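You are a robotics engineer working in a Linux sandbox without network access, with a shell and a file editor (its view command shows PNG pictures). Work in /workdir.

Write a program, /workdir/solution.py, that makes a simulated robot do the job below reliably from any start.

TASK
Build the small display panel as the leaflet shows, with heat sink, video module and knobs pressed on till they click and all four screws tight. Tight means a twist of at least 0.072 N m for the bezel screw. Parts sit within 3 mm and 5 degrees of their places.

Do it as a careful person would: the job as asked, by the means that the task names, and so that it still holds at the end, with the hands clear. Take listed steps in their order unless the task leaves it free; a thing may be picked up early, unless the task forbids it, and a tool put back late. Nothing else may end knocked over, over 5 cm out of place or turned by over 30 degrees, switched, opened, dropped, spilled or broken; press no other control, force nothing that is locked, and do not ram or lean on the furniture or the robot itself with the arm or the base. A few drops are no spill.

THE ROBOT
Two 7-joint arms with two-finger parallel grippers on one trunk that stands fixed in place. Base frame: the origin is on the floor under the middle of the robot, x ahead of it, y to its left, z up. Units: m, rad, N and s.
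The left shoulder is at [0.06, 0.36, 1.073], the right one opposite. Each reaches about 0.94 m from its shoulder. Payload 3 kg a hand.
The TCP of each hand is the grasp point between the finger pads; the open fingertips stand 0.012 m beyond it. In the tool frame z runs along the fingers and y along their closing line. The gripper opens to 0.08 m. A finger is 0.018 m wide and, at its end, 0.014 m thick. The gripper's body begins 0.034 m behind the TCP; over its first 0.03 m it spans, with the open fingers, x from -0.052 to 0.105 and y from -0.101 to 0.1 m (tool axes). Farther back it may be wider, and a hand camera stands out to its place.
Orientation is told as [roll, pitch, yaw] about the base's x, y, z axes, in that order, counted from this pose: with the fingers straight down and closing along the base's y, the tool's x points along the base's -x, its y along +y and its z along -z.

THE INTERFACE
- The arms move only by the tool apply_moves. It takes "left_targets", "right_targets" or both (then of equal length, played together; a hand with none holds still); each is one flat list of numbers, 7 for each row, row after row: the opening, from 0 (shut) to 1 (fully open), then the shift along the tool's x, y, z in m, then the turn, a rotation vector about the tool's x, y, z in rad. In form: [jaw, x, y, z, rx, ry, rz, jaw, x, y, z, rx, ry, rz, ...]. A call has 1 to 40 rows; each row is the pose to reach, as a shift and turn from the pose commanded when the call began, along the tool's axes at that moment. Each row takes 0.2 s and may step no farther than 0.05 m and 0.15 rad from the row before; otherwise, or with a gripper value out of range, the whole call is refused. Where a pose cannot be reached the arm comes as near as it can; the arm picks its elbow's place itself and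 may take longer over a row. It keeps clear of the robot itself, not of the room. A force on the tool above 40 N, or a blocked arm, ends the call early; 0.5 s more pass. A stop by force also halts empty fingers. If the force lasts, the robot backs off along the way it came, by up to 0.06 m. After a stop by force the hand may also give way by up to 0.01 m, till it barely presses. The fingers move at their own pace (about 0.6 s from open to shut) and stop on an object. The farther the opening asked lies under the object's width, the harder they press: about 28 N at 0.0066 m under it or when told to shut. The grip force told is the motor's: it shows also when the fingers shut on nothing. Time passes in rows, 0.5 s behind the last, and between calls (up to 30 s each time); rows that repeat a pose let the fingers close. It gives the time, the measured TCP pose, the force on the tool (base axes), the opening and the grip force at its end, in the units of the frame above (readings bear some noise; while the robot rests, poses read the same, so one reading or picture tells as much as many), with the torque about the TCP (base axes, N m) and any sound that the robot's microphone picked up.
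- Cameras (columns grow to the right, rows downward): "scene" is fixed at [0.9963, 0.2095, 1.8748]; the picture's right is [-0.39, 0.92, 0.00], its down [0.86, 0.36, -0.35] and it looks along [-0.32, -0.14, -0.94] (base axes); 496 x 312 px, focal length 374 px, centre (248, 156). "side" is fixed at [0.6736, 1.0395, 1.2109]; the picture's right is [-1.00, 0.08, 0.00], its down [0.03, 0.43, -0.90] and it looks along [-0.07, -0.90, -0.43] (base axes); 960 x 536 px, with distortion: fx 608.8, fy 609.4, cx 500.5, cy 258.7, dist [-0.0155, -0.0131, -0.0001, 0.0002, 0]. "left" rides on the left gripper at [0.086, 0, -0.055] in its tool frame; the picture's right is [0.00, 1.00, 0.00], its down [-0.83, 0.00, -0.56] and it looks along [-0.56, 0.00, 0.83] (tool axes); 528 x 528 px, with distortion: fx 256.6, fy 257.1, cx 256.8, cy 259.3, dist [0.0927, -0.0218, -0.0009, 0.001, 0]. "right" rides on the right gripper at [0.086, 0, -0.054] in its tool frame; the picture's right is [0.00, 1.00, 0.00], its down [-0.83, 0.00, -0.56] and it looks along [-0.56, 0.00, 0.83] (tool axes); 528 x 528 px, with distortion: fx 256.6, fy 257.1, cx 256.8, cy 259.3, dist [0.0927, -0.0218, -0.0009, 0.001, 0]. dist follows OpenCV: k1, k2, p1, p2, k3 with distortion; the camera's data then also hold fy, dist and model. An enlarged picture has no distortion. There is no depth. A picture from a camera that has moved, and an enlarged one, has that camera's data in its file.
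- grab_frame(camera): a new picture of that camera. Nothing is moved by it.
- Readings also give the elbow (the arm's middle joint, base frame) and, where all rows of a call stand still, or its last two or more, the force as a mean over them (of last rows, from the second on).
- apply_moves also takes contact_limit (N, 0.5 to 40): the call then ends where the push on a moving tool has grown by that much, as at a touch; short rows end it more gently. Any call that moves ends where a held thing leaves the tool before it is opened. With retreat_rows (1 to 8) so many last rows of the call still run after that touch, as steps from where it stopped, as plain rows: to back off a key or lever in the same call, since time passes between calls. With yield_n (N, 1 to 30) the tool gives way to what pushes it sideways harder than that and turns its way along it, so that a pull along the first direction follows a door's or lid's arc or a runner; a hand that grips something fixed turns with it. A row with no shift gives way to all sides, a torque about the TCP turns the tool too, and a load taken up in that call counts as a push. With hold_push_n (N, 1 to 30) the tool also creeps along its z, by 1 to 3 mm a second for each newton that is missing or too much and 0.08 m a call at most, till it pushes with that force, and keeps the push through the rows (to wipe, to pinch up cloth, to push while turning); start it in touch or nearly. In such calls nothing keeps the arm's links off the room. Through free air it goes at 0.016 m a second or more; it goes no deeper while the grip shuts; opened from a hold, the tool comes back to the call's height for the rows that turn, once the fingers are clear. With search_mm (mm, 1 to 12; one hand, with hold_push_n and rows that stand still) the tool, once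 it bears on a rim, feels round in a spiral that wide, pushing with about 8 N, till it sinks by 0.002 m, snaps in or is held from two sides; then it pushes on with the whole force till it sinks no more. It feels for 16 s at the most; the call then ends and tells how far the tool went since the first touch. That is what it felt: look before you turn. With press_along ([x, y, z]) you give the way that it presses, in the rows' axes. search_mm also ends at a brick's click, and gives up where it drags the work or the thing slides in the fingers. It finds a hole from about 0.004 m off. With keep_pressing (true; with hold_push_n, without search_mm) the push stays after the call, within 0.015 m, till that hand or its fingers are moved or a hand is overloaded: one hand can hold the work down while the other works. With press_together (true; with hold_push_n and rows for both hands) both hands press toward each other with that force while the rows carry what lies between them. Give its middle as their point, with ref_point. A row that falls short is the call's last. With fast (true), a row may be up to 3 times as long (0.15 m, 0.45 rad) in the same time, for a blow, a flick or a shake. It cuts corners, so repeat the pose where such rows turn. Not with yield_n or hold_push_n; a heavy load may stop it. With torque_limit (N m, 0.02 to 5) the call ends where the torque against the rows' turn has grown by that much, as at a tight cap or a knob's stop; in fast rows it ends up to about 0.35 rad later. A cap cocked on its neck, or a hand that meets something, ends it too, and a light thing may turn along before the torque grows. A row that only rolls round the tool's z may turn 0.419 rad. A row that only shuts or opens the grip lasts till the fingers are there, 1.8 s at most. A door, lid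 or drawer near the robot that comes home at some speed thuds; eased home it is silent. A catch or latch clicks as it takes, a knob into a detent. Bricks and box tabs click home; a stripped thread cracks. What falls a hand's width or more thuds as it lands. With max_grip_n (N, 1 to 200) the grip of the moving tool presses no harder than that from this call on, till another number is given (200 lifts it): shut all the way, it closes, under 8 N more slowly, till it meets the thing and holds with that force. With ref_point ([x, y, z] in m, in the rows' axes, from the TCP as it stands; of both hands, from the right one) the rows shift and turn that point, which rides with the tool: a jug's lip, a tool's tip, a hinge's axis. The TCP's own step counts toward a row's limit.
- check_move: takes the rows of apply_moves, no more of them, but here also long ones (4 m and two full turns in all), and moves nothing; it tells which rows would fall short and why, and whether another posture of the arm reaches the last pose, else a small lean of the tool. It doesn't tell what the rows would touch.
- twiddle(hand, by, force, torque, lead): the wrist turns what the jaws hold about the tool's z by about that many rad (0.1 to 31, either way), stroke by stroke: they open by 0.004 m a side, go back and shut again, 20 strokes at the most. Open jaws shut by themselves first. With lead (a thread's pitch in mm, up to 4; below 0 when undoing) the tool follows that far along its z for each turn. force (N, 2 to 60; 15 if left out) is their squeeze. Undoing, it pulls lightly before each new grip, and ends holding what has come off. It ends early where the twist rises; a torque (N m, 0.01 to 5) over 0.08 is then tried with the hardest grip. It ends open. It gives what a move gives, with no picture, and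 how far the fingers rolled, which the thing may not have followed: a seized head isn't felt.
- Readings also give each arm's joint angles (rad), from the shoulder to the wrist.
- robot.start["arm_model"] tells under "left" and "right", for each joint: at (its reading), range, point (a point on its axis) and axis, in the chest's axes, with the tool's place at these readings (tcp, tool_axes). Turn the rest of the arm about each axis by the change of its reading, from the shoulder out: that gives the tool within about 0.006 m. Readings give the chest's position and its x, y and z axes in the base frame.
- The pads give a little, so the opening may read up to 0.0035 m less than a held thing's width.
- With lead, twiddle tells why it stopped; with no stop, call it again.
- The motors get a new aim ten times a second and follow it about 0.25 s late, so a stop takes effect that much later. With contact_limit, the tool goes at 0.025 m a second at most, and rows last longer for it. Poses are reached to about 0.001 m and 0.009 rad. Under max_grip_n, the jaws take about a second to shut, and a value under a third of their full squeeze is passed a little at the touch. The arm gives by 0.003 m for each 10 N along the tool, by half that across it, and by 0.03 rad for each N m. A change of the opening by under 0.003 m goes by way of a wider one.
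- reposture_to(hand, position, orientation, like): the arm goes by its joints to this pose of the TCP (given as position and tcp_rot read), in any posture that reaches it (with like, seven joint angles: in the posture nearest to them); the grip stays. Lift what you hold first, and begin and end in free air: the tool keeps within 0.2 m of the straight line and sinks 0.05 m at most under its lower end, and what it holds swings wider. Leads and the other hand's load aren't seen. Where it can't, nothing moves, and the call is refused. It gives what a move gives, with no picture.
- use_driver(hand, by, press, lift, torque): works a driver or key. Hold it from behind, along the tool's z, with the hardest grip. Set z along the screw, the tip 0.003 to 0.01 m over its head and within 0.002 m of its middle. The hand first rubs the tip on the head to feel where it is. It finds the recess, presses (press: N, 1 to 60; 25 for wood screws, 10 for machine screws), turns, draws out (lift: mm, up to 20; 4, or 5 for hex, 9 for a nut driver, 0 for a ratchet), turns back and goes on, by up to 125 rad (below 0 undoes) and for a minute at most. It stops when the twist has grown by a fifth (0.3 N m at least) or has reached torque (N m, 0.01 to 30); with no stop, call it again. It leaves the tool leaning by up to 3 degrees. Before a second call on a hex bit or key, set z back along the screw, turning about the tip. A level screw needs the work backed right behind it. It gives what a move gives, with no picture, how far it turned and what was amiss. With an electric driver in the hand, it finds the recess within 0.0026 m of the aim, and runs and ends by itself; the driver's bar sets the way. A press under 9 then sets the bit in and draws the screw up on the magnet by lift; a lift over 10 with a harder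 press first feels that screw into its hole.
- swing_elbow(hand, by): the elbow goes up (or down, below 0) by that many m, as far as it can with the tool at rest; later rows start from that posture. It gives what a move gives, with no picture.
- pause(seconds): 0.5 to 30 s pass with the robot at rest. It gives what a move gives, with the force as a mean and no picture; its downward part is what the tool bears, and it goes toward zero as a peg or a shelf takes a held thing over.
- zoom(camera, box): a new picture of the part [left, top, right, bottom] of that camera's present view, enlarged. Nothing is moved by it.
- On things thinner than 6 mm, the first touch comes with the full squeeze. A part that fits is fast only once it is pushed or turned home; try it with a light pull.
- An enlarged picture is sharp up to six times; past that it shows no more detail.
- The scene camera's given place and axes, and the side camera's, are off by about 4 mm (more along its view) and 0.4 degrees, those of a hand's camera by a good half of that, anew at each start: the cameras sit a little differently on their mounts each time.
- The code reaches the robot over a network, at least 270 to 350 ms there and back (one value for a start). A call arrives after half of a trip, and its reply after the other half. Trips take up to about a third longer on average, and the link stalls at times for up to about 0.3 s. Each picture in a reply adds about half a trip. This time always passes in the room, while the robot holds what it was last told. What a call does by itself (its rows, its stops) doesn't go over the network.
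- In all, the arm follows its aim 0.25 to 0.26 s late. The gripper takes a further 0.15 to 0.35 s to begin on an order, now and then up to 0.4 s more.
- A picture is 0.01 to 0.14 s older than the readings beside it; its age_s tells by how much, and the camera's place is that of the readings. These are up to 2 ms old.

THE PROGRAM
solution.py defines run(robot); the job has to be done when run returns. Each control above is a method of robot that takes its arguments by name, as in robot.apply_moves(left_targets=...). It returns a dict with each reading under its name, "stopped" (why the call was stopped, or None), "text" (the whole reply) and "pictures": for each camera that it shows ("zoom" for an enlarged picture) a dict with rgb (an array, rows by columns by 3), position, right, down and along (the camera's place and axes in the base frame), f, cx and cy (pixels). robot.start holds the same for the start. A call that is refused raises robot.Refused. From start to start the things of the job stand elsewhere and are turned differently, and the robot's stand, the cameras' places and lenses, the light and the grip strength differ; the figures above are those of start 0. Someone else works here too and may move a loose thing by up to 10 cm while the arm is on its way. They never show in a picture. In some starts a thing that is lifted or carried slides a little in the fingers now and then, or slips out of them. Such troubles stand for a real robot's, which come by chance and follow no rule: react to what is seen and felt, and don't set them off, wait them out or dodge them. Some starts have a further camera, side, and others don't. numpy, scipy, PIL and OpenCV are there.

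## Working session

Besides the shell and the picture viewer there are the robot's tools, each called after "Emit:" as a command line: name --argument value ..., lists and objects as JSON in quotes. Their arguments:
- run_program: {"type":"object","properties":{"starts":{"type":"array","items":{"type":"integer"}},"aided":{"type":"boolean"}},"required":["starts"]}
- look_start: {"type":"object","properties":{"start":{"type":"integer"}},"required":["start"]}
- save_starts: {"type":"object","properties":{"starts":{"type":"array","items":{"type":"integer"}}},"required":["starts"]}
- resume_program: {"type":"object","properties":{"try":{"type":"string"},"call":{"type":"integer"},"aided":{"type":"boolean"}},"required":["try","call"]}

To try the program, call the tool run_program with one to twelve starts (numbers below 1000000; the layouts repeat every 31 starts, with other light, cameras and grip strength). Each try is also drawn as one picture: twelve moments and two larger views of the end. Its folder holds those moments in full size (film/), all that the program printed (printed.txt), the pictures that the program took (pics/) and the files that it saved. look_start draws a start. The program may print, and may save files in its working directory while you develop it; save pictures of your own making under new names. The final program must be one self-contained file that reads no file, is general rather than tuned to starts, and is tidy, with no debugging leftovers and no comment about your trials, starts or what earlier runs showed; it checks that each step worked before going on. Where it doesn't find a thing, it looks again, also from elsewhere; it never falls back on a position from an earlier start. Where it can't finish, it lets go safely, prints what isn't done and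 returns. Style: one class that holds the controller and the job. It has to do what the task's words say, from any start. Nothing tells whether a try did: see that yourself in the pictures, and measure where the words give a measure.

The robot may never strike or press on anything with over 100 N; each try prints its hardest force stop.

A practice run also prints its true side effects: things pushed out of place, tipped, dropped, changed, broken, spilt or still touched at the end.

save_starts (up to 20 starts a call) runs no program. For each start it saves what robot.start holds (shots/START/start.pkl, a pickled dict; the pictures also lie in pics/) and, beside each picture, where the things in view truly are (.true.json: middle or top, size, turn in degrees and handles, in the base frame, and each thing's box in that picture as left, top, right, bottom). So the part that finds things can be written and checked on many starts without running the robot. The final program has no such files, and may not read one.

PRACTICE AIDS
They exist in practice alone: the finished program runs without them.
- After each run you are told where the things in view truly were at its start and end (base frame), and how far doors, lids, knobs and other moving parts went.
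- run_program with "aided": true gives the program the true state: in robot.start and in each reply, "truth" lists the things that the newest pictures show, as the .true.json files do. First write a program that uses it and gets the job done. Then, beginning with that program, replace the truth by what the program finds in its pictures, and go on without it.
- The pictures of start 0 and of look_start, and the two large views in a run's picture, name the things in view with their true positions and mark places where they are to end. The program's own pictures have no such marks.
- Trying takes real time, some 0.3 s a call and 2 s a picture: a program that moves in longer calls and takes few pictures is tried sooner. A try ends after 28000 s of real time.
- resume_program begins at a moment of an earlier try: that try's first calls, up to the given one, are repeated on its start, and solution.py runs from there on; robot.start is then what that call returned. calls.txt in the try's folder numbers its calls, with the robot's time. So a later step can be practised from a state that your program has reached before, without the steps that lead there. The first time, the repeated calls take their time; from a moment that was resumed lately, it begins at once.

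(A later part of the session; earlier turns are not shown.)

```bash
cd /workdir; cat src/c_vision.py
```

```text
# ---------------------------------------------------------------- vision

CHANNELS = np.array([[1 / 3, 1 / 3, 1 / 3], [-0.7, 0, 0.7], [-0.5, 1, -0.5]], np.float32)
DIRECTIONS = 16
FAINT = 0.018


def make_view(picture, hand, mount):
    """An enlarged picture with its camera's pose; mount corrects the pose that came with it."""
    told = np.eye(4)
    axes = np.column_stack([picture["right"], picture["down"], picture["along"]])
    told[:3, :3], told[:3, 3] = Rotation.from_matrix(axes).as_matrix(), 1000 * np.array(picture["position"])
    return Record(image=picture["rgb"].astype(np.float32), hand=hand, told=told, pose=told @ mount,
                  focal=picture["f"], centre=np.array([picture["cx"], picture["cy"]]) - 0.5)


def project(view, points):
    local = (points - view.pose[:3, 3]) @ view.pose[:3, :3]
    return local[..., :2] / local[..., 2:].clip(1) * view.focal + view.centre


def in_picture(view, pixels):
    return ((pixels > 3) & (pixels < np.array(view.image.shape[1::-1]) - 4)).all(-1)


def onto_level(view, points, level):
    """Where the lines of sight through the points cross a height."""
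    eye = view.pose[:3, 3]
    return eye + (points - eye) * ((level - eye[2]) / (points - eye)[..., 2:])


def plan_view(view, centre, cells, grain):
    """The picture laid onto a level square about centre: colours, what is in view, and places."""
    offsets = np.arange(-cells, cells + 1) * grain
    places = centre + offsets[:, None, None] * X + offsets[None, :, None] * Y
    pixels = project(view, places).astype(np.float32)
    shrink = grain * view.focal / norm(centre - view.pose[:3, 3])
    smooth = cv2.GaussianBlur(view.image, (0, 0), max(0.3, 0.4 * shrink))
    colours = cv2.remap(smooth, pixels, None, cv2.INTER_LINEAR, borderMode=cv2.BORDER_REPLICATE)
    return colours, in_picture(view, pixels), places


def seen_edges(form, frame, view, screens=()):
    """The edge samples that neither the thing itself nor one of the screens hides."""
    edges, eye = form.edges, view.pose[:3, 3]
    sight = unit(carry(inv(frame), eye) - edges[:, :3])
    one, other = (sight * edges[:, 9:12]).sum(1), (sight * edges[:, 12:15]).sum(1)
    edges = edges[np.where(other == 0, one > 0.25, one * other < 0)]
    places, centre = carry(frame, edges[:, :3]), carry(frame, form.middle)
    free = ~hidden(Record(form=form, pose=frame), places, eye, 0.45)
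    for screen in screens:
        if norm(np.cross(middle(screen) - eye, unit(centre - eye))) < screen.form.radius + form.radius:
            free &= ~hidden(screen, places, eye)
    return edges[free]


def across(mapping, edges):
    """Places and outward normals of edge samples under a mapping into a plane."""
    places = mapping(edges[:, :3])
    normals = unit(mapping(edges[:, :3] + 0.1 * edges[:, 3:6]) - places)[:, ::-1] * [1, -1]
    outward = mapping(edges[:, :3] + 0.1 * edges[:, 6:9]) - places
    return places, normals * np.where((normals * outward).sum(1) < 0, -1, 1)[:, None]


def edge_maps(view, centre, cells, grain):
    """For each colour and direction, how much each cell speaks for (+) or against (-) such an edge."""
    colours, valid, _ = plan_view(view, centre, cells, grain)
    channels = cv2.GaussianBlur(np.log(colours + 12) @ CHANNELS.T, (0, 0), 0.6)
    falls = -np.stack(np.gradient(channels, axis=(0, 1)), -1)
    sizes = norm(falls, axis=-1)
    ways = np.array([heading(a)[:2] for a in np.arange(DIRECTIONS) * 360 / DIRECTIONS], np.float32)
    votes = np.square(np.square((unit(falls) @ ways.T).clip(0))) * (sizes ** 2 / (sizes ** 2 + 0.03 ** 2))[..., None]
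    either = votes.max(2, keepdims=True)
    votes = np.concatenate([np.maximum(either, np.roll(either, DIRECTIONS // 2, -1)), votes], 2)
    votes = np.ascontiguousarray(votes.reshape(*valid.shape, -1), np.float32)
    votes = 0.75 * cv2.dilate(votes, np.ones((3, 3))) + 0.25 * votes
    return np.ascontiguousarray(((votes - 0.4) * valid[..., None]).transpose(2, 0, 1), np.float32)


def scan(form, views, frames, reach):
    """Tries each frame at every level shift up to reach, and returns it at its best, with a score."""
    points = np.vstack([carry(frame, form.edges[:, :3]) for frame in frames])
    centre = points.mean(0)
    size = np.abs(points - centre).max(0)
    shifts, extent = int(reach / form.grain), int((size[:2].max() + 1.5 * size[2]) / form.grain) + 4
    scores = np.zeros((len(frames), 2 * shifts + 1, 2 * shifts + 1), np.float32)
    for view in views:
        maps = edge_maps(view, centre, shifts + extent, form.grain)
        windows = sliding_window_view(maps, scores.shape[1:], (1, 2))
        for score, frame in zip(scores, frames):
            edges = seen_edges(form, frame, view)
            places, normals = across(lambda p: onto_level(view, carry(frame, p), centre[2])[:, :2], edges)
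            i, j = (np.rint((places - centre[:2]) / form.grain).astype(int).clip(-extent, extent) + extent).T
            way = np.rint(bearing(normals.T) * DIRECTIONS / 360).astype(int) % DIRECTIONS
            score += windows[edges[:, 15].astype(int) * DIRECTIONS + way, i, j].sum(0)
    cells = [np.array(np.unravel_index(score.argmax(), score.shape)) - shifts for score in scores]
    return [(score.max(), shifted(frame, form.grain * np.r_[cell, 0]))
            for score, frame, cell in zip(scores, frames, cells)]


def ranked(pairs):
    """The items of (score, item) pairs, from the highest score down."""
    return [item for _, item in sorted(pairs, key=lambda pair: -pair[0])]


def search(form, views, frames, reach, keep):
    return ranked(scan(form, views, frames, reach))[:keep]


def match_edges(form, frame, view, reach, screens=()):
    """Looks across each edge sample, up to reach mm, for its edge in the picture."""
    edges = seen_edges(form, frame, view, screens)
    pixels, normals = across(lambda p: project(view, carry(frame, p)), edges)
    scale = view.focal / carry(inv(view.pose) @ frame, form.middle)[2]
    span = max(reach * scale, 2.5)
    offsets = np.arange(-span - 3, span + 3, 0.25)
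    inside = in_picture(view, pixels)
    edges, pixels, normals = edges[inside], pixels[inside], normals[inside]
    if len(edges) < 6:
        return None
    lines = pixels[:, None] + normals[:, None] * offsets[:, None]
    beside = (normals[:, ::-1] * [1, -1])[:, None]
    profiles = np.mean([cv2.remap(view.image, (lines + k * beside).astype(np.float32), None, cv2.INTER_CUBIC,
                                  borderMode=cv2.BORDER_REPLICATE) for k in (-1.5, 0, 1.5)], 0)
    falls = -4 * gaussian_filter1d(profiles, 3.5, axis=1, order=1) @ CHANNELS.T
    falls = np.concatenate([norm(falls, axis=2, keepdims=True), falls], 2)
    rows = np.arange(len(edges))
    strength = falls[rows, :, edges[:, 15].astype(int)] / (profiles.mean((1, 2)) + 12)[:, None]
    peak = (strength >= np.roll(strength, 1, 1)) & (strength > np.roll(strength, -1, 1)) & (np.abs(offsets) <= span)
    merit = np.sqrt(strength.clip(0)) * peak * (1 - 0.5 * (offsets / span) ** 2)
    best = merit.argmax(1)
    found = (strength * peak)[rows, best].clip(0)
    return Record(view=view, points=edges[:, :3], pixels=lines[rows, best], normals=normals, scale=scale,
                  span=span, miss=offsets[best], weight=found ** 4 / (found ** 4 + FAINT ** 4))


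def misses(match, frame):
    return ((project(match.view, carry(frame, match.points)) - match.pixels) * match.normals).sum(1)


def fit(form, frame, views, slack, screens=(), reach=None):
    """Moves frame till the thing's edges lie on those in the pictures.

    slack tells how far it may be off: in level shift, in height (mm) and in tilt (degrees).
    Returns the pose, the share of the edges that were found, and the weight of evidence.
    """
    start = frame = frame @ pose(*form.middle)
    back = pose(*-form.middle)
    stiffness = np.diag(1 / np.r_[slack[0], slack[0], slack[1], np.radians([slack[2], slack[2], 20])] ** 2)
    reach = reach or 2 * form.grain
    for share in (1, 0.7, 0.45, 0.3, 0.2):
        matches = [m for view in views if (m := match_edges(form, frame @ back, view, share * reach, screens))]
        for _ in range(3):
            normal, pull = stiffness.copy(), stiffness @ difference(frame, start)
            for m in matches:
                camera, places = m.view.pose, carry(frame @ back, m.points)
                local = carry(inv(camera), places)
                slope = np.c_[m.normals, -(m.normals * local[:, :2]).sum(1) / local[:, 2]]
                slope = slope * (m.view.focal / local[:, 2:]) @ camera[:3, :3].T
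                slope = np.c_[slope, np.cross(places - frame[:3, 3], slope)]
                miss = misses(m, frame @ back)
                weighted = slope.T * (0.3 * m.weight / (1 + (3 * miss / m.span) ** 2))
                normal += weighted @ slope
                pull -= weighted @ miss
            frame = nudged(frame, np.linalg.solve(normal, pull))
    frame = frame @ back
    hits = [m.weight / (1 + (misses(m, frame) / max(1.2, 0.3 * m.scale, 0.4 * form.grain * m.scale)) ** 4) for m in matches]
    hits = np.concatenate(hits + [np.zeros(1)])
    return Record(pose=frame, quality=hits.mean(), evidence=(hits - 0.4 - 0.08 * (tilt(frame) > 8)).sum() / len(hits) ** 0.5)


def calibrate(frame, matches):
    """Finds a thing's pose, and how each camera sits on its hand, from edges matched in many views."""
    spread = np.array([[20, 20, 0.1, 0.002, 0.002, 0.1]] + 2 * [[2, 2, 2, 0.001, 0.001, 0.001]])

    def unpack(values):
        step, *errors = values.reshape(3, 6) * spread
        return nudged(frame, step), {hand: nudged(pose(), error) for hand, error in zip(HANDS, errors)}

    def residuals(values):
        place, mounts = unpack(values)
        for m in matches:
            m.view.pose = m.view.told @ mounts[m.view.hand]
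        return np.concatenate([0.5 * m.weight * np.arctan(misses(m, place)) for m in matches] + [values])

    return unpack(least_squares(residuals, np.zeros(18)).x)


def attitudes(form, centre, leans):
    """Poses of a thing with its middle at centre, for each of the leans and in all directions."""
    step = min(15, np.degrees(2.6 * form.grain / form.radius))
    spins = np.arange(0, 360 / form.fold, step) if form.fold else [0]
    turns = []
    for lean in leans:
        slope = min(lean, 180 - lean)
        if slope < 80:
            ways = np.arange(0, 360, 360 if slope == 0 else 60 if slope < 20 else 30 if slope < 40 else 20)
            turns += [pose(yaw=way, pitch=lean) @ pose(yaw=spin - way) for way, spin in product(ways, spins)]
        else:
            sides = np.arange(0, 360 / form.fold, 90) if form.fold else [0]
            turns += [pose(yaw=way, pitch=lean) @ pose(yaw=side) for way in np.arange(0, 360, step) for side in sides]
    return [shifted(turn, centre - carry(turn, form.middle)) for turn in turns]


def best_fit(form, guesses, views, slack, screens=(), reach=None):
    return max((fit(form, guess, views, slack, screens, reach) for guess in guesses), key=lambda found: found.evidence)


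def crossing(form, views, sightings):
    """Where the lines of sight meet to a thing that was seen in each view, scored lower where they miss."""
    centres = [carry(frame, form.middle) for _, frame in sightings]
    sights = [unit(centre - view.pose[:3, 3]) for centre, view in zip(centres, views)]
    normals = [1.0001 * np.eye(3) - np.outer(sight, sight) for sight in sights]
    place = np.linalg.solve(sum(normals), sum(normal @ centre for normal, centre in zip(normals, centres)))
    miss = norm(normals[0] @ (place - centres[0])) / form.grain
    return sum(score for score, _ in sightings) / (1 + (miss / 5) ** 2), place


def locate(form, views, frames, reach, slack, screens=()):
    """The best fit of a thing that lies like one of the frames, within reach of it; with two views, at any height."""
    guesses = search(form, views, frames, reach, 4)
    if len(views) > 1:
        scans = [scan(form, [view], frames, reach) for view in views]
        first, *rest = ranked(crossing(form, views, sightings) for sightings in zip(*scans))
        for centre in [first] + [place for place in rest if norm(place - first) > 4 * form.grain][:2]:
            centred = [shifted(frame, centre - carry(frame, form.middle)) for frame in frames]
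            guesses += search(form, views, centred, 4 * form.grain, 3)
    return best_fit(form, guesses, views, slack, screens)


def sweep(form, views, frames, reach):
    """The best fit of a large thing at the height of the frames, anywhere within reach of them."""
    count = int(np.ceil(reach * np.ptp(carry(frames[0], form.edges[:, :3])[:, 2]) / (2400 * form.grain))) or 1
    offsets = (2 * np.arange(count) + 1 - count) * reach / count
    guesses = [guess for x, y in product(offsets, repeat=2)
               for guess in search(form, views, [shifted(frame, [x, y, 0]) for frame in frames], reach / count, 3)]
    return best_fit(form, guesses, views, (20, 0.1, 0.02))


def silhouette(view, points):
    mask = np.zeros(view.image.shape[:2], np.uint8)
    points = points[carry(inv(view.pose), points)[:, 2] > 10]
    if len(points):
        cv2.fillConvexPoly(mask, cv2.convexHull(np.rint(project(view, points)).astype(np.int32)), 1)
    return mask


def covered(view, things):
    """The pixels that known things account for. The top of a plate stays open: parts may lie there."""
    mask, rim = np.zeros(view.image.shape[:2], np.uint8), np.ones((7, 7))
    for thing in things:
        parts = np.max([silhouette(view, carry(thing.pose, skin(solid))) for solid in thing.form.solids], 0)
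        parts = cv2.dilate(parts, rim)
        if thing.kind in PLATES:
            top = thing.form.skin[thing.form.skin[:, 2] > thing.form.high[2] - 0.1]
            parts &= ~cv2.erode(silhouette(view, carry(thing.pose, top)), rim)
        mask |= parts
    return mask > 0


def specks(view, things):
    """Places on the bench that show detail which no known thing accounts for, each with a score."""
    free = ~covered(view, things)
    channels = cv2.GaussianBlur(np.log(view.image + 12) @ CHANNELS.T, (0, 0), 1)
    down, right = np.gradient(channels * [1, 2, 2], axis=(0, 1))
    slopes = ((right + 1j * down) ** 2).sum(2)
    detail = (np.sqrt(np.abs(slopes)) / 0.04 - 0.4).clip(0, 1)
    plain = free & (detail == 0)
    if not plain.any():
        return []
    channels -= np.median(channels[plain & (channels[..., 0] >= np.median(channels[plain, 0]))], 0)
    detail *= cv2.dilate(channels[..., 0], np.ones((9, 9))) > -0.6
    bench = plain & (norm(channels / [0.6, 0.07, 0.07], axis=2) < 1)
    patches = cv2.findNonZero(cv2.erode(bench.astype(np.uint8), np.ones((7, 7))))
    weight = np.full(free.shape, 0.1)
    if patches is not None:
        cv2.fillConvexPoly(weight, cv2.convexHull(patches), 1)
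    ways = np.angle(slopes)
    votes = np.dstack([np.ones_like(ways), np.cos(ways), np.sin(ways)]) * (detail * free * weight)[..., None]
    pooled = [cv2.GaussianBlur(votes, (0, 0), size, borderType=cv2.BORDER_CONSTANT) for size in (6, 16)]
    score = np.max([v[..., 0] - 1.2 * norm(v[..., 1:], axis=2) for v in pooled], 0)  # straight edges cancel
    rows, columns = np.nonzero((score == cv2.dilate(score, np.ones((21, 21)))) & (score > 0.06))
    rays = np.c_[(np.c_[columns, rows] - view.centre) / view.focal, np.ones(len(rows))]
    return list(zip(score[rows, columns], onto_level(view, carry(view.pose, rays), BENCH + 10)))
```

```bash
cd /workdir; cat src/d_planning.py
```

```text
# ---------------------------------------------------------------- reach, room and grips

SHOULDERS = {"left": np.array([60, 360, 1073]), "right": np.array([60, -360, 1073])}
MID_TWIST = {"left": -45, "right": 45}
EYE = np.array([86, 0, -54.5])
FINGERTIP = 12.3
HIGH = BENCH + 305


def other_hand(hand):
    return HANDS[hand == HANDS[0]]


def stance(hand, tool):
    """A tool pose as place, lean and twist; the twist counts from the middle of the wrist's range."""
    lean = unit(np.cross(-Z, tool[:3, 2])) * angle(-Z, tool[:3, 2])
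    closing = Rotation.from_rotvec(-lean, degrees=True).apply(tool[:3, 1])
    twist = bearing(closing) - 90 - bearing(tool[:3, 3] - SHOULDERS[hand]) - MID_TWIST[hand]
    return np.r_[tool[:3, 3], lean[:2], (twist + 180) % 360 - 180]


def tool_pose(hand, values):
    """The reverse of stance."""
    yaw = values[5] + MID_TWIST[hand] + bearing(values[:3] - SHOULDERS[hand])
    return nudged(pose(*values[:3], yaw) @ DOWN, np.r_[0, 0, 0, np.radians(values[3:5]), 0])


def glide(stances, pace):
    """A stance for each row on the way through the stances, with a gentle start and end."""
    steps = np.abs(np.diff(stances, axis=0))
    turns = norm(steps[:, 3:5], axis=1) + steps[:, 5] + norm(steps[:, :2], axis=1) / 7
    rows = np.r_[0, np.cumsum(np.maximum(norm(steps[:, :3], axis=1) / 46, turns / 8.2))] / pace
    count = int(rows[-1] + 2.9)
    speeds = np.minimum(np.arange(count), np.arange(count)[::-1]).clip(0, 2) + 1
    marks = np.cumsum(speeds) * rows[-1] / speeds.sum()
    return np.column_stack([np.interp(marks, rows, column) for column in np.transpose(stances)])


def wrist(hand, tool):
    """From the shoulder to the wrist's middle, which lies behind the tool and beside its axis."""
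    axis = tool[:3, 2]
    out = tool[:3, 3] - 207 * axis - SHOULDERS[hand]
    aside = unit(out - (out @ axis) * axis)
    return out - 88 * aside * (1 if aside @ (unit(out) + 0.5 * Z) > 0 else -1)


def backbend(hand, tool):
    """By how much the wrist bends backwards, if the elbow is up."""
    out, upper_arm, forearm = wrist(hand, tool), 327, 393
    cosine = (out @ out + forearm ** 2 - upper_arm ** 2) / (2 * forearm * norm(out))
    frame = pose(yaw=bearing(out), pitch=angle(out, Z) + np.degrees(np.arccos(min(cosine, 1))) + 12)
    return angle(frame[:3, 2], tool[:3, 2]) if frame[:3, 0] @ tool[:3, 2] < -0.15 else 0


def overreach(hand, tool):
    """How far a pose lies beyond the arm's range, in mm or degrees; below 0 within it."""
    stretch, twist = norm(wrist(hand, tool)), abs(stance(hand, tool)[5])
    return max(270 - stretch, stretch - 717, twist - 140, angle(tool[:3, 2], -Z) - 88, backbend(hand, tool) - 26)


def strain(hand, tool, leeway=0.0):
    """How awkward a pose is for the arm; infinite where it is out of reach."""
    if overreach(hand, tool) > leeway:
        return np.inf
    stretch, twist = norm(wrist(hand, tool)) - leeway, stance(hand, tool)[5]
    return 5 / (719 - stretch) + (twist / 120) ** 2 + angle(tool[:3, 2], -Z) / 15


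def arm_parts(hand, tool, jaw):
    out = wrist(hand, tool)
    forearm = pose(*SHOULDERS[hand] + out, bearing(-out), angle(-out, Z))
    fingers = [make_thing("finger", tool @ pose(y=side * jaw / 2, yaw=90 - side * 90)) for side in (1, -1)]
    return fingers + [make_thing("palm", tool), make_thing("forearm", forearm)]


def clearance(movers, scene, limit):
    """The least distance of the movers from the bench and the scene, or limit where that is less."""
    for mover in movers:
        points, centre = carry(mover.pose, mover.form.skin), middle(mover)
        limit = min(limit, points[:, 2].min() - BENCH)
        for thing in scene:
            if limit > -10 and norm(middle(thing) - centre) < mover.form.radius + thing.form.radius + limit:
                limit = distance(thing, points, limit).min()
                limit = distance(mover, carry(thing.pose, thing.form.skin), limit).min()
    return limit


def in_sight(tool, place, radius, screens):
    """Whether a hand's camera has a free and near view of a level disc."""
    eye = carry(tool, EYE)
    x, y, z = carry(inv(tool), place) - EYE
    if not (-0.85 * z < x < 0.1 * z and abs(y) < 0.7 * z and norm([x, y, z]) < 420):
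        return False
    ends = place + radius * np.array([X, Y, -X, -Y, 0 * Z])
    return not any(hidden(screen, ends + unit(eye - ends), eye).any() for screen in screens)


def viewpoints(place, span):
    """Tool poses that show the place from about span mm away, each with a cost."""
    options = []
    for way, slant, lean, stretch in product(range(0, 360, 20), (8, 22, 36, 50, 64), (0, 20, 40), (1, 1.35, 1.8)):
        if 0 < slant - lean < 38:
            eye = place + stretch * span * carry(pose(yaw=way, pitch=-slant), Z)
            options.append((abs(slant - 28) / 30 + 2 * stretch, pose(*eye, way, -lean) @ DOWN @ pose(*-EYE)))
    return options


def flanks(width, place, turns=(0,), play=0, depth=0, cost=0):
    """Pairs of faces to grip: best at place, but also up to play mm along and depth mm down from it."""
    return [Record(width=width, frame=pose(*place, turn), play=play, depth=depth, cost=cost) for turn in turns]


def pinch(flank, pitch, side, along=0.0, bite=4.0, down=0.0, roll=0.0, skew=0.0):
    """A grip whose pads hold the place bite mm from their end; side -1 or 1 puts it near a corner."""
    lower = down * flank.depth + flank.width / 2 * abs(np.tan(np.radians(roll)))
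    frame = (flank.frame @ pose(along * flank.play, 0, -lower, skew, 0, roll) @ pose(pitch=pitch) @ DOWN
             @ pose(side * (bite - 9), 0, bite - FINGERTIP))
    awry = abs(roll) + abs(skew)
    cost = (flank.cost + abs(pitch) / 15 + abs(side + np.clip(pitch / 15, -1, 1)) / 2 + 3 * abs(along)
            + 4 - bite + awry / 8)
    return Record(cost=cost, width=flank.width, gape=flank.width + 7 + awry / 4, frame=frame)


def recipe(faces, seats=(), base=None, entry=6, push=0, grips=()):
    """How a thing is handled.

    seats: its places in the housing; base: the part that it is aimed by;
    entry: how far over its place it may first touch; push: N to click it in.
    """
    grips = list(grips)
    for flank, pitch in product(faces, range(-50, 51, 5)):
        low_corner = np.clip(-pitch / 15, -1, 1)
        grips += [pinch(flank, pitch, low_corner, along) for along in ((0, -0.6, 0.6) if flank.play > 8 else [0])]
        if flank.width < 10:
            grips += [pinch(flank, pitch, side, bite=2.6) for side in {0, -low_corner}]
    return Record(faces=faces, grips=sorted(grips, key=lambda grip: grip.cost), seats=[pose(*seat) for seat in seats],
                  base=base, entry=entry, push=push)


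DRIVER_GRIPS = [Record(cost=0, width=42, gape=62, frame=pose(0, -pitch / 9, 200 + pitch / 9, 90, -pitch) @ DOWN)
                for pitch in range(40, 71, 5)]
RECIPES = {  # in the leaflet's order
    "board": recipe(flanks(54, (0, 0, 1), (0, 180), 30) + flanks(33, (23, 0, 6.5), (0, 180), cost=4),
                    [(-22, 0, 9)], entry=27),
    "sink": recipe(flanks(30, (0, 0, 10.5), play=12, depth=8), [(-40, 0, 13.2)], "board", 4, 12),
    "video": recipe(flanks(40, (0, 0, 9.5), [0], 9, 2) + flanks(26, (0, 0, 9.5), [90], 15, 2),
                    [(1, 0, 11.5)], "board", 5, 9),
    "speaker": recipe(flanks(34, (0, 0, 11.5), play=6, depth=8), [(51, 0, 4)], "board"),
    "display": recipe(flanks(56, (0, 0, 6), (0, 180), 40, 3), [(0, 0, 29.3)], entry=7),
    "bezel": recipe([flank for y in (-41.7, 41.7) for flank in flanks(33, (0, y, 4.3), (0, 180), 40)],
                    [(0, 0, 40)], entry=21),
    "screw": recipe(flanks(9, (0, 0, 13.2)), [(*at, 39.2) for at in HOLES], "bezel", 7),
    "driver": recipe([], entry=64, grips=DRIVER_GRIPS),
    "knob": recipe(flanks(30, (0, 0, 13), play=6, depth=9), [(*at, 47) for at in SHAFTS], "bezel", 13, 10),
}


def contrive(hand, thing, flank, quarter, scene):
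    """Searches a quarter turn for a grip on a thing in a tight spot or on its back, as near its top as can be."""
    def grip_for(values):
        grip = pinch(flank, *values[1:])
        grip.frame = pose(yaw=quarter + values[0] * (not thing.form.fold)) @ grip.frame
        return grip

    def effort(values):
        grip = grip_for(values)
        tool = thing.pose @ grip.frame
        excess = max(overreach(hand, tool) + 0.5, angle(tool[:3, 2], -Z) - 60)
        if excess > 0:
            return 200 + excess
        lack = 3 - clearance(arm_parts(hand, tool, grip.gape), scene, 3)
        return grip.cost + lack * min(lack, 5)

    roll, skew = (20, 12) if thing.form.radius < 30 else (1, 1)
    limits = [(-45, 45), (-180, 180), (-1, 1), (-1, 1), (2, 4), (0, 1), (-roll, roll), (-skew, skew)]
    return grip_for(differential_evolution(effort, limits, popsize=6, maxiter=50, tol=0, polish=False, seed=0).x)


def alike(thing, frame, cost=0):
    """Places (cost, pose) in which a thing lies as it does in frame."""
    twists = (0, -10, 10, -20, 20) if thing.kind == "driver" else [0]  # it swivels in its holder
    turns = [0] if thing.kind in ONE_WAY else np.arange(0, 360, 360 / (thing.form.fold or 24))
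    return [(cost + abs(twist) / 4, frame @ pose(yaw=turn + twist)) for turn, twist in product(turns, twists)]


def rests(thing, spot):
    """Ways (cost, pose) to set a thing down on the bench: so that it tips upright, or else onto its side."""
    form, places = thing.form, []
    leans = {0: 0} if form.radius > 30 else {0: 0, 12: 2, 24: 5, 36: 9, 45: 14, 90: 24, 97: 26, 104: 29, 180: 60}
    for lean, cost in ({0: 0, 78: 24, 90: 27} if thing.kind == "screw" else leans).items():
        sides = range(0, 360, 90 if form.fold else 15) if lean % 180 else [0]
        for way, side in product(range(0, 360, 30 if lean else 15), sides):
            turn = pose(yaw=way, pitch=lean) @ pose(yaw=side)
            foot = np.r_[carry(turn, form.middle)[:2], carry(turn, form.skin)[:, 2].min()]
            away = abs(way - 180) * (45 < lean < 135)  # its top should face the robot
            if away < 100:
                places.append((cost + away / 30, shifted(turn, spot - foot)))
    return places


def bit_places(screw):
    """Places for the driver on a screw. Leaning it towards the robot gains reach."""
    recess = carry(screw.pose, screw.form.high * Z)
    ways = [bearing(recess - SHOULDERS[hand]) + turn for hand, turn in product(HANDS, (0, -20, 20))]
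    return [(1.5 * lean, pose(*recess, way, -lean) @ pose(yaw=-90)) for way, lean in product(ways, range(16))]


def best_place(hand, places, grip, jaw, scene, bound=np.inf, leeway=0.0):
    """Of the places for a thing, the one where the grip has most ease and room, with its cost."""
    best = None
    rated = [(cost + strain(hand, frame @ grip, leeway), frame) for cost, frame in places if cost < bound]
    for cost, frame in sorted(rated, key=lambda pair: pair[0]):
        if cost >= bound - 0.2:
            break
        room = clearance(arm_parts(hand, frame @ grip, jaw), scene, 3)
        if room + leeway > 0.2 and cost + (3 - room) ** 2 / 2 < bound:
            bound, best = cost + (3 - room) ** 2 / 2, frame
    return (np.inf, None) if best is None else (bound, best)
```

```bash
cd /workdir; sed -n 1,330p src/e_builder.py
```

```text
# ---------------------------------------------------------------- the controller and the job

SMALL = {"sink": 0.6, "video": 0.6, "speaker": 0.7, "knob": 0.65, "screw": 0.52}  # least quality of a fit
LARGE = {  # where each is looked for first, in the housing's frame, with the height of its middle
    "leaflet": (0, 300, 126), "holder": (300, 100, 21), "tray": (300, 0, -8.5), "screwdriver": (300, 0, -1),
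    "rest": (-300, 0, -12), "board": (-300, 0, 4), "display": (-300, 0, 3.6), "bezel": (-300, 0, 8),
}
LEANS = {  # how each may lie, from the likely to the unlikely
    **dict.fromkeys(SMALL, [(0, 15, 30), (90, 180), (45, 60, 75, 105, 120, 135, 150, 165)]),
    **dict.fromkeys(("board", "display", "bezel"), [(0,), (10, 22), (35,)]),
    "screw": [(0, 25, 78), (90, 180), (45, 63, 105, 120, 150)], "driver": [(0,), (85, 95), (15, 70, 110)],
}
STATIONS = [(-330, -85), (-330, 60), (-50, 60), (-30, -85), (220, -85), (200, 60), (460, 60), (480, -85)]
AWKWARD = 14  # the effort of a plan from which on a better one is sought
CEILING = BENCH + 450
RELAXED = [-0.35, 0.1, 0.0, 2.1, 0.0, 0.95, -0.35]  # joint angles of a parked arm
TILE = [107, 5, 407, 305]
TORQUE = 0.15  # N m, twice what counts as tight
SCREW_HOME = 35.2  # height of a tight screw's tip in the housing


class PanelBuilder:
    """A step that goes wrong raises RuntimeError; it is then tried again from what the cameras show."""

    def __init__(self, robot):
        self.robot = robot
        self.reading = robot.start
        self.aim = {hand: self.tool(hand) for hand in HANDS}
        self.jaw = {hand: 80.0 for hand in HANDS}
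        self.lens = {hand: robot.start["pictures"][hand] for hand in HANDS}
        self.camera = {hand: inv(self.tool(hand)) @ make_view(self.lens[hand], hand, pose()).told for hand in HANDS}
        self.mount = {hand: pose() for hand in HANDS}
        self.things = []
        self.lost = {}
        self.surveys = 0
        self.panel = None
        self.driver_home = None

    # ------------------------------------------------------------ what is where

    def tool(self, hand):
        roll, pitch, yaw = np.degrees(self.reading[f"{hand}_tcp_rot"])
        return pose(*1000 * np.array(self.reading[f"{hand}_position"]), yaw, pitch, roll) @ DOWN

    def opening(self, hand):
        return 1000 * self.reading[f"{hand}_gripper_width"]

    def clicked(self):
        return "snap" in str(self.reading.get("heard"))

    def each(self, kind):
        return [thing for thing in self.things if thing.kind == kind]

    def load(self, hand):
        return next((thing for thing in self.things if thing.hand == hand), None)

    def lose(self, part, how):
        self.things = [thing for thing in self.things if thing is not part]
        self.lost[part.kind] = np.array(part.trail[-8:] + [middle(part)])
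        raise RuntimeError(f"the {part.kind} {how}")

    def others(self, but):
        return [thing for thing in self.things if thing is not but]

    def arm(self, hand):
        return arm_parts(hand, self.tool(hand), self.opening(hand))

    def scene(self, hand):
        """All that a hand has to keep clear of."""
        return [thing for thing in self.things if thing.hand != hand] + self.arm(other_hand(hand))

    def screens(self, hand, but):
        """All that may hide a thing from a hand's camera."""
        return self.others(but) + self.arm(hand)[:2] + self.arm(other_hand(hand))

    # ------------------------------------------------------------ moving

    def rows(self, hand, poses):
        values, before = [], np.zeros(3)
        for frame in poses:
            shift, turn = np.split(difference(pose(), inv(self.aim[hand]) @ frame), 2)
            before = min(turn, turn - 2 * np.pi * unit(turn), key=lambda same: norm(same - before))
            values += [min(self.jaw[hand] / 80, 1), *shift / 1000, *before]
        return {f"{hand}_targets": [float(value) for value in values]}

    def send(self, hand, poses, **options):
        """Runs the poses as rows, keeps track of the commanded pose, and tells why they stopped."""
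        for first in range(0, len(poses), 40):
            part, start = poses[first:first + 40], self.aim[hand]
            self.reading = self.robot.apply_moves(**self.rows(hand, part), **options)
            stopped, tool = self.reading["stopped"], self.tool(hand)
            way, error = difference(start, part[-1]), difference(part[-1], tool)
            if stopped or "hold_push_n" in options or norm(error[:3]) > 6:
                self.aim[hand] = tool
            elif norm(self.reading[f"{hand}_ft_force"]) > 5:
                self.aim[hand] = part[-1]
            else:
                self.aim[hand] = nudged(part[-1], error * min(0.8, 0.25 + norm(way[:3]) / 400))
            dropped = "left the tool" in (stopped or "")
            if load := self.load(hand):
                done = np.argmin([norm(frame[:3, 3] - tool[:3, 3]) for frame in part]) + 1
                load.trail += [carry(frame @ load.held, load.form.middle) for frame in part[:done]]
                load.pose = tool @ load.held
                load.fast |= self.clicked()
                if dropped or self.opening(hand) < 3:
                    self.lose(load, "slipped out of the fingers")
            elif dropped:  # late news of a slip that is already known
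                return self.send(hand, poses[first:], **options)
            if stopped:
                return stopped
        return ""

    def move(self, hand, goal):
        if self.send(hand, between(self.aim[hand], goal, 15, 5) + [goal] * 2):
            raise RuntimeError(f"the {hand} hand was stopped")

    def feel(self, hand, goal, force, step=2.0):
        """Moves slowly towards goal, and tells whether the hand met something."""
        return bool(self.send(hand, between(self.aim[hand], goal, step, 3) + [goal], contact_limit=force))

    def set_jaw(self, hand, opening):
        self.jaw[hand] = opening
        self.send(hand, [self.aim[hand]])

    def room(self, hand, tool, scene, limit):
        load = self.load(hand)
        movers = arm_parts(hand, tool, max(self.jaw[hand], self.opening(hand)))
        return clearance(movers + ([make_thing(load.kind, tool @ load.held)] if load else []), scene, limit)

    def climb(self, hand, course, scene):
        """How high a hand must be at each stance of a course, if it never goes down again."""
        level, levels = course[0, 2], []
        for values in course:
            while level < CEILING and self.room(hand, tool_pose(hand, np.r_[values[:2], level, values[3:]]), scene, 14) < 14:
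                level += 8
            levels.append(level)
        return np.array(levels[1:] + [level])

    def route(self, hand, goal):
        """A clear way to goal, or None. A load is kept low, so that it cannot fall far."""
        scene, load = self.scene(hand), self.load(hand)
        start, end = stance(hand, self.aim[hand]), stance(hand, goal)
        for pull in (0, 70, 160):
            half = (start + end) / 2
            half[:3] += pull * heading(bearing(SHOULDERS[hand] - half[:3]))
            course = np.vstack([start, glide([start, half, end], 0.5)])
            there, back = self.climb(hand, course, scene), self.climb(hand, course[::-1], scene)[::-1]
            low, top = np.minimum(there, back), max(there[-1], back[0])
            straight = np.maximum(low, np.linspace(there[0], back[-1], len(low)))
            for levels in (low, straight, top + 50) if load else (straight, low, top + 50):
                course[:, 2] = levels
                way = [tool_pose(hand, values) for values in glide([start, *course, end], 0.55 if load else 1)] + [goal]
                if (low.max() < CEILING and all(norm(wrist(hand, tool)) < 719 for tool in way)
                        and all(self.room(hand, tool, scene, 1) > 0 for tool in way) and self.reaches(hand, way)):
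                    return way
        return None

    def reaches(self, hand, way):
        sparse = way[::-(len(way) // 30 + 1)][::-1]
        return "fall short" not in self.robot.check_move(**self.rows(hand, sparse))["text"]

    def follow(self, hand, way):
        if way is None:
            raise RuntimeError(f"the {hand} hand has no clear way")
        stopped = any(self.send(hand, leg) for leg in np.array_split(way, len(way) // 20 + 1))
        if stopped or offset(self.tool(hand), way[-1]) > 6:
            raise RuntimeError(f"the {hand} hand did not arrive")

    def travel(self, hand, goal):
        way = self.route(hand, goal)
        if way is None and self.wound_up(hand):
            self.park(hand)
            way = self.route(hand, goal)
        self.follow(hand, way)

    def wound_up(self, hand):
        """Whether the shoulder joints have turned against each other, which takes away from their range."""
        return abs(self.reading[f"{hand}_joint angles"][2]) > 1

    def park(self, hand):
        goal = pose(600, 1.55 * SHOULDERS[hand][1], HIGH) @ DOWN
        if offset(self.aim[hand], goal) > 20:
            self.follow(hand, self.route(hand, goal))
        if self.wound_up(hand):
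            position, orientation = (list(self.reading[f"{hand}_{name}"]) for name in ("position", "tcp_rot"))
            self.reading = self.robot.reposture_to(hand=hand, position=position, orientation=orientation, like=RELAXED)
            self.aim[hand] = self.tool(hand)

    def make_ready(self, hand):
        self.park(other_hand(hand))
        if self.wound_up(hand):
            self.park(hand)

    def take_hand(self, place):
        """The hand nearer to a place; the other makes way."""
        hand = min(HANDS, key=lambda name: norm(place - SHOULDERS[name]) + norm(place - self.aim[name][:3, 3]) / 4)
        self.make_ready(hand)
        return hand

    # ------------------------------------------------------------ looking

    def picture(self, hand, box):
        reply = self.robot.zoom(camera=hand, box=[int(value) for value in box])
        return make_view(reply["pictures"]["zoom"], hand, self.mount[hand])

    def zoom(self, hand, points, margin):
        """An enlarged picture of the points and of margin mm around them."""
        lens = self.lens[hand]
        full = min(lens["rgb"].shape[:2])
        local = carry(inv(self.tool(hand) @ self.camera[hand] @ self.mount[hand]), np.atleast_2d(points))
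        flat = np.vstack([(local[:, :2] + by) / local[:, 2:].clip(1) for by in (-margin, margin)]).clip(-1.1, 1.1)
        flat *= 1 + lens["dist"][0] * (flat ** 2).sum(1, keepdims=True)
        pixels = (flat * lens["f"] + [lens["cx"], lens["cy"]]).clip(0, full)
        size = int(max(np.ptp(pixels, axis=0).max(), full / 6))
        corner = np.rint((pixels.min(0) + pixels.max(0) - size) / 2).clip(0, full - size)
        return self.picture(hand, [*corner, *(corner + size)])

    def face(self, hand, place, radius, span, but=None, views=(), apart=28):
        """Brings a camera to where it sees the place, from another side than in the views, if it can."""
        scene = self.scene(hand)
        screens = [thing for thing in scene if thing is not but]
        now = stance(hand, self.aim[hand])

        def suits(tool):
            sight = carry(tool, EYE) - place
            return (all(angle(sight, view.pose[:3, 3] - place) > apart for view in views)
                    and in_sight(tool, place, radius, screens))

        def effort(cost, tool):
            return cost + strain(hand, tool) + norm((stance(hand, tool) - now) / [300, 300, 300, 90, 90, 120])

        if suits(self.aim[hand]) and 0.6 < norm(carry(self.aim[hand], EYE) - place) / span < 1.7:
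            return True
        options = sorted(((effort(*option), option[1]) for option in viewpoints(place, span)), key=lambda pair: pair[0])
        for cost, tool in options:
            if cost < np.inf and suits(tool) and self.room(hand, tool, scene, 25) > 24:
                if way := self.route(hand, tool):
                    self.follow(hand, way)
                    return True
        return False

    def close_up(self, hand, points, margin, but=None):
        """An enlarged picture with the other known small parts painted out, lest they be taken for the one sought."""
        view = self.zoom(hand, points, margin)
        decoys = [part for part in self.others(but) if part.kind in SMALL and not self.concealed(part, view)]
        mask = (covered(view, decoys) & ~covered(view, [but] if but else [])).astype(np.uint8)
        view.image = cv2.inpaint(view.image.astype(np.uint8), mask, 2, cv2.INPAINT_TELEA).astype(np.float32)
        return view

    def concealed(self, part, view):
        points = carry(part.pose, part.form.skin)
        return np.any([hidden(thing, points, view.pose[:3, 3]) for thing in self.others(part)], 0).mean() > 0.85

    def views_of(self, hand, thing, margin):
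        """Pictures of a thing from two sides, as far as the hand can get them."""
        views, points = [], carry(thing.pose, thing.form.skin)
        top = np.r_[middle(thing)[:2], points[:, 2].max()]
        radius, span = min(0.7 * thing.form.radius, 15), min(140 + thing.form.radius, 230)
        while len(views) < 2 and any(self.face(hand, top, size, span, thing, views) for size in (radius, 0)):
            views.append(self.close_up(hand, points, margin, thing))
        return views

    def credit(self, kind, found, but=None):
        """The evidence of a fit, or none where that would put the thing into the bench or into something else."""
        part = make_thing(kind, found.pose)
        solid = [thing for thing in self.others(but) if thing.kind not in PLATES]
        depth = -min(distance(thing, middle(part)[None], 0)[0] for thing in solid)
        return 0 if depth > 4.5 or clearance([part], [], 0) < -7 else found.evidence

    def look(self, hand, part):
        """Measures a part's pose from two sides, and tells whether it is there."""
        views, screens, fits = self.views_of(hand, part, 22), self.screens(hand, part), []
        if not views:
            return False
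        for leans in LEANS[part.kind]:
            frames = [part.pose] + attitudes(part.form, middle(part), leans)
            fits.append(locate(part.form, views, frames, 20, (20, 20, 5), screens))
            found = max(fits, key=lambda each: self.credit(part.kind, each, part))
            if found.quality > 0.8:
                break
        if found.quality < 0.53 or self.credit(part.kind, found, part) < 1.8:
            return False
        backwards = part.kind in ONE_WAY and found.pose[:3, 0] @ self.panel[:3, 0] < 0
        part.pose, part.trail = found.pose @ pose(yaw=180 * backwards), []
        return True

    def find_housing(self):
        """Finds the housing, and calibrates both cameras on it from above all that stands on the bench."""
        form = SHAPES["housing"]
        for place in ([720, 60, BENCH + 44], [720, -150, BENCH + 44], [720, 270, BENCH + 44]):
            hand = self.take_hand(place)
            self.travel(hand, pose(place[0] - 20, place[1], HIGH + 40) @ DOWN)
            frames = [frame @ pose(yaw=180) for frame in attitudes(form, np.array(place), [0])]
            found = sweep(form, [self.picture(hand, [40, 0, 480, 440])], frames, 170)
            if found.quality > 0.6:
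                break
        else:
            raise RuntimeError("the housing is not to be seen")
        housing, unknown, matches = make_thing("housing", found.pose), make_thing("unknown", found.pose), []
        self.things = [unknown]
        for hand, end in zip(HANDS, (-30, 30)):
            self.park(other_hand(hand))
            views = []
            while len(views) < 4 and self.face(hand, carry(housing.pose, [end, 0, 39]), 0, 330, unknown, views, 33):
                views.append(self.zoom(hand, carry(housing.pose, form.skin), 8))
                screens = self.screens(hand, unknown)
                found = locate(form, views[-1:], [housing.pose], 12, (20, 3, 0.5), screens)
                if found.quality > 0.6:
                    matches.append(match_edges(form, found.pose, views[-1], 0.8, screens))
            if sum(match.view.hand == hand for match in matches) < 2:
                raise RuntimeError(f"the {hand} camera shows the housing too badly")
        frame, self.mount = calibrate(housing.pose, matches)
        self.panel = housing.pose = pose(*frame[:3, 3], bearing(frame[:3, 0]))
        self.things = [housing, make_thing("nest", self.panel)]
        return True

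    def tile(self, place):
        """A picture of the bench from high over a place."""
        hand = self.take_hand(place)
        out = (place - SHOULDERS[hand])[:2]
        self.travel(hand, pose(*SHOULDERS[hand][:2] + unit(out) * min(norm(out), 765), HIGH) @ DOWN)
        return self.picture(hand, TILE)

    def missing(self, kinds):
        return [kind for kind in kinds if len(self.each(kind)) < (len(RECIPES[kind].seats) if kind in RECIPES else 1)]

    def find_large(self, kind, tiles, centre):
        form = SHAPES[kind]
```

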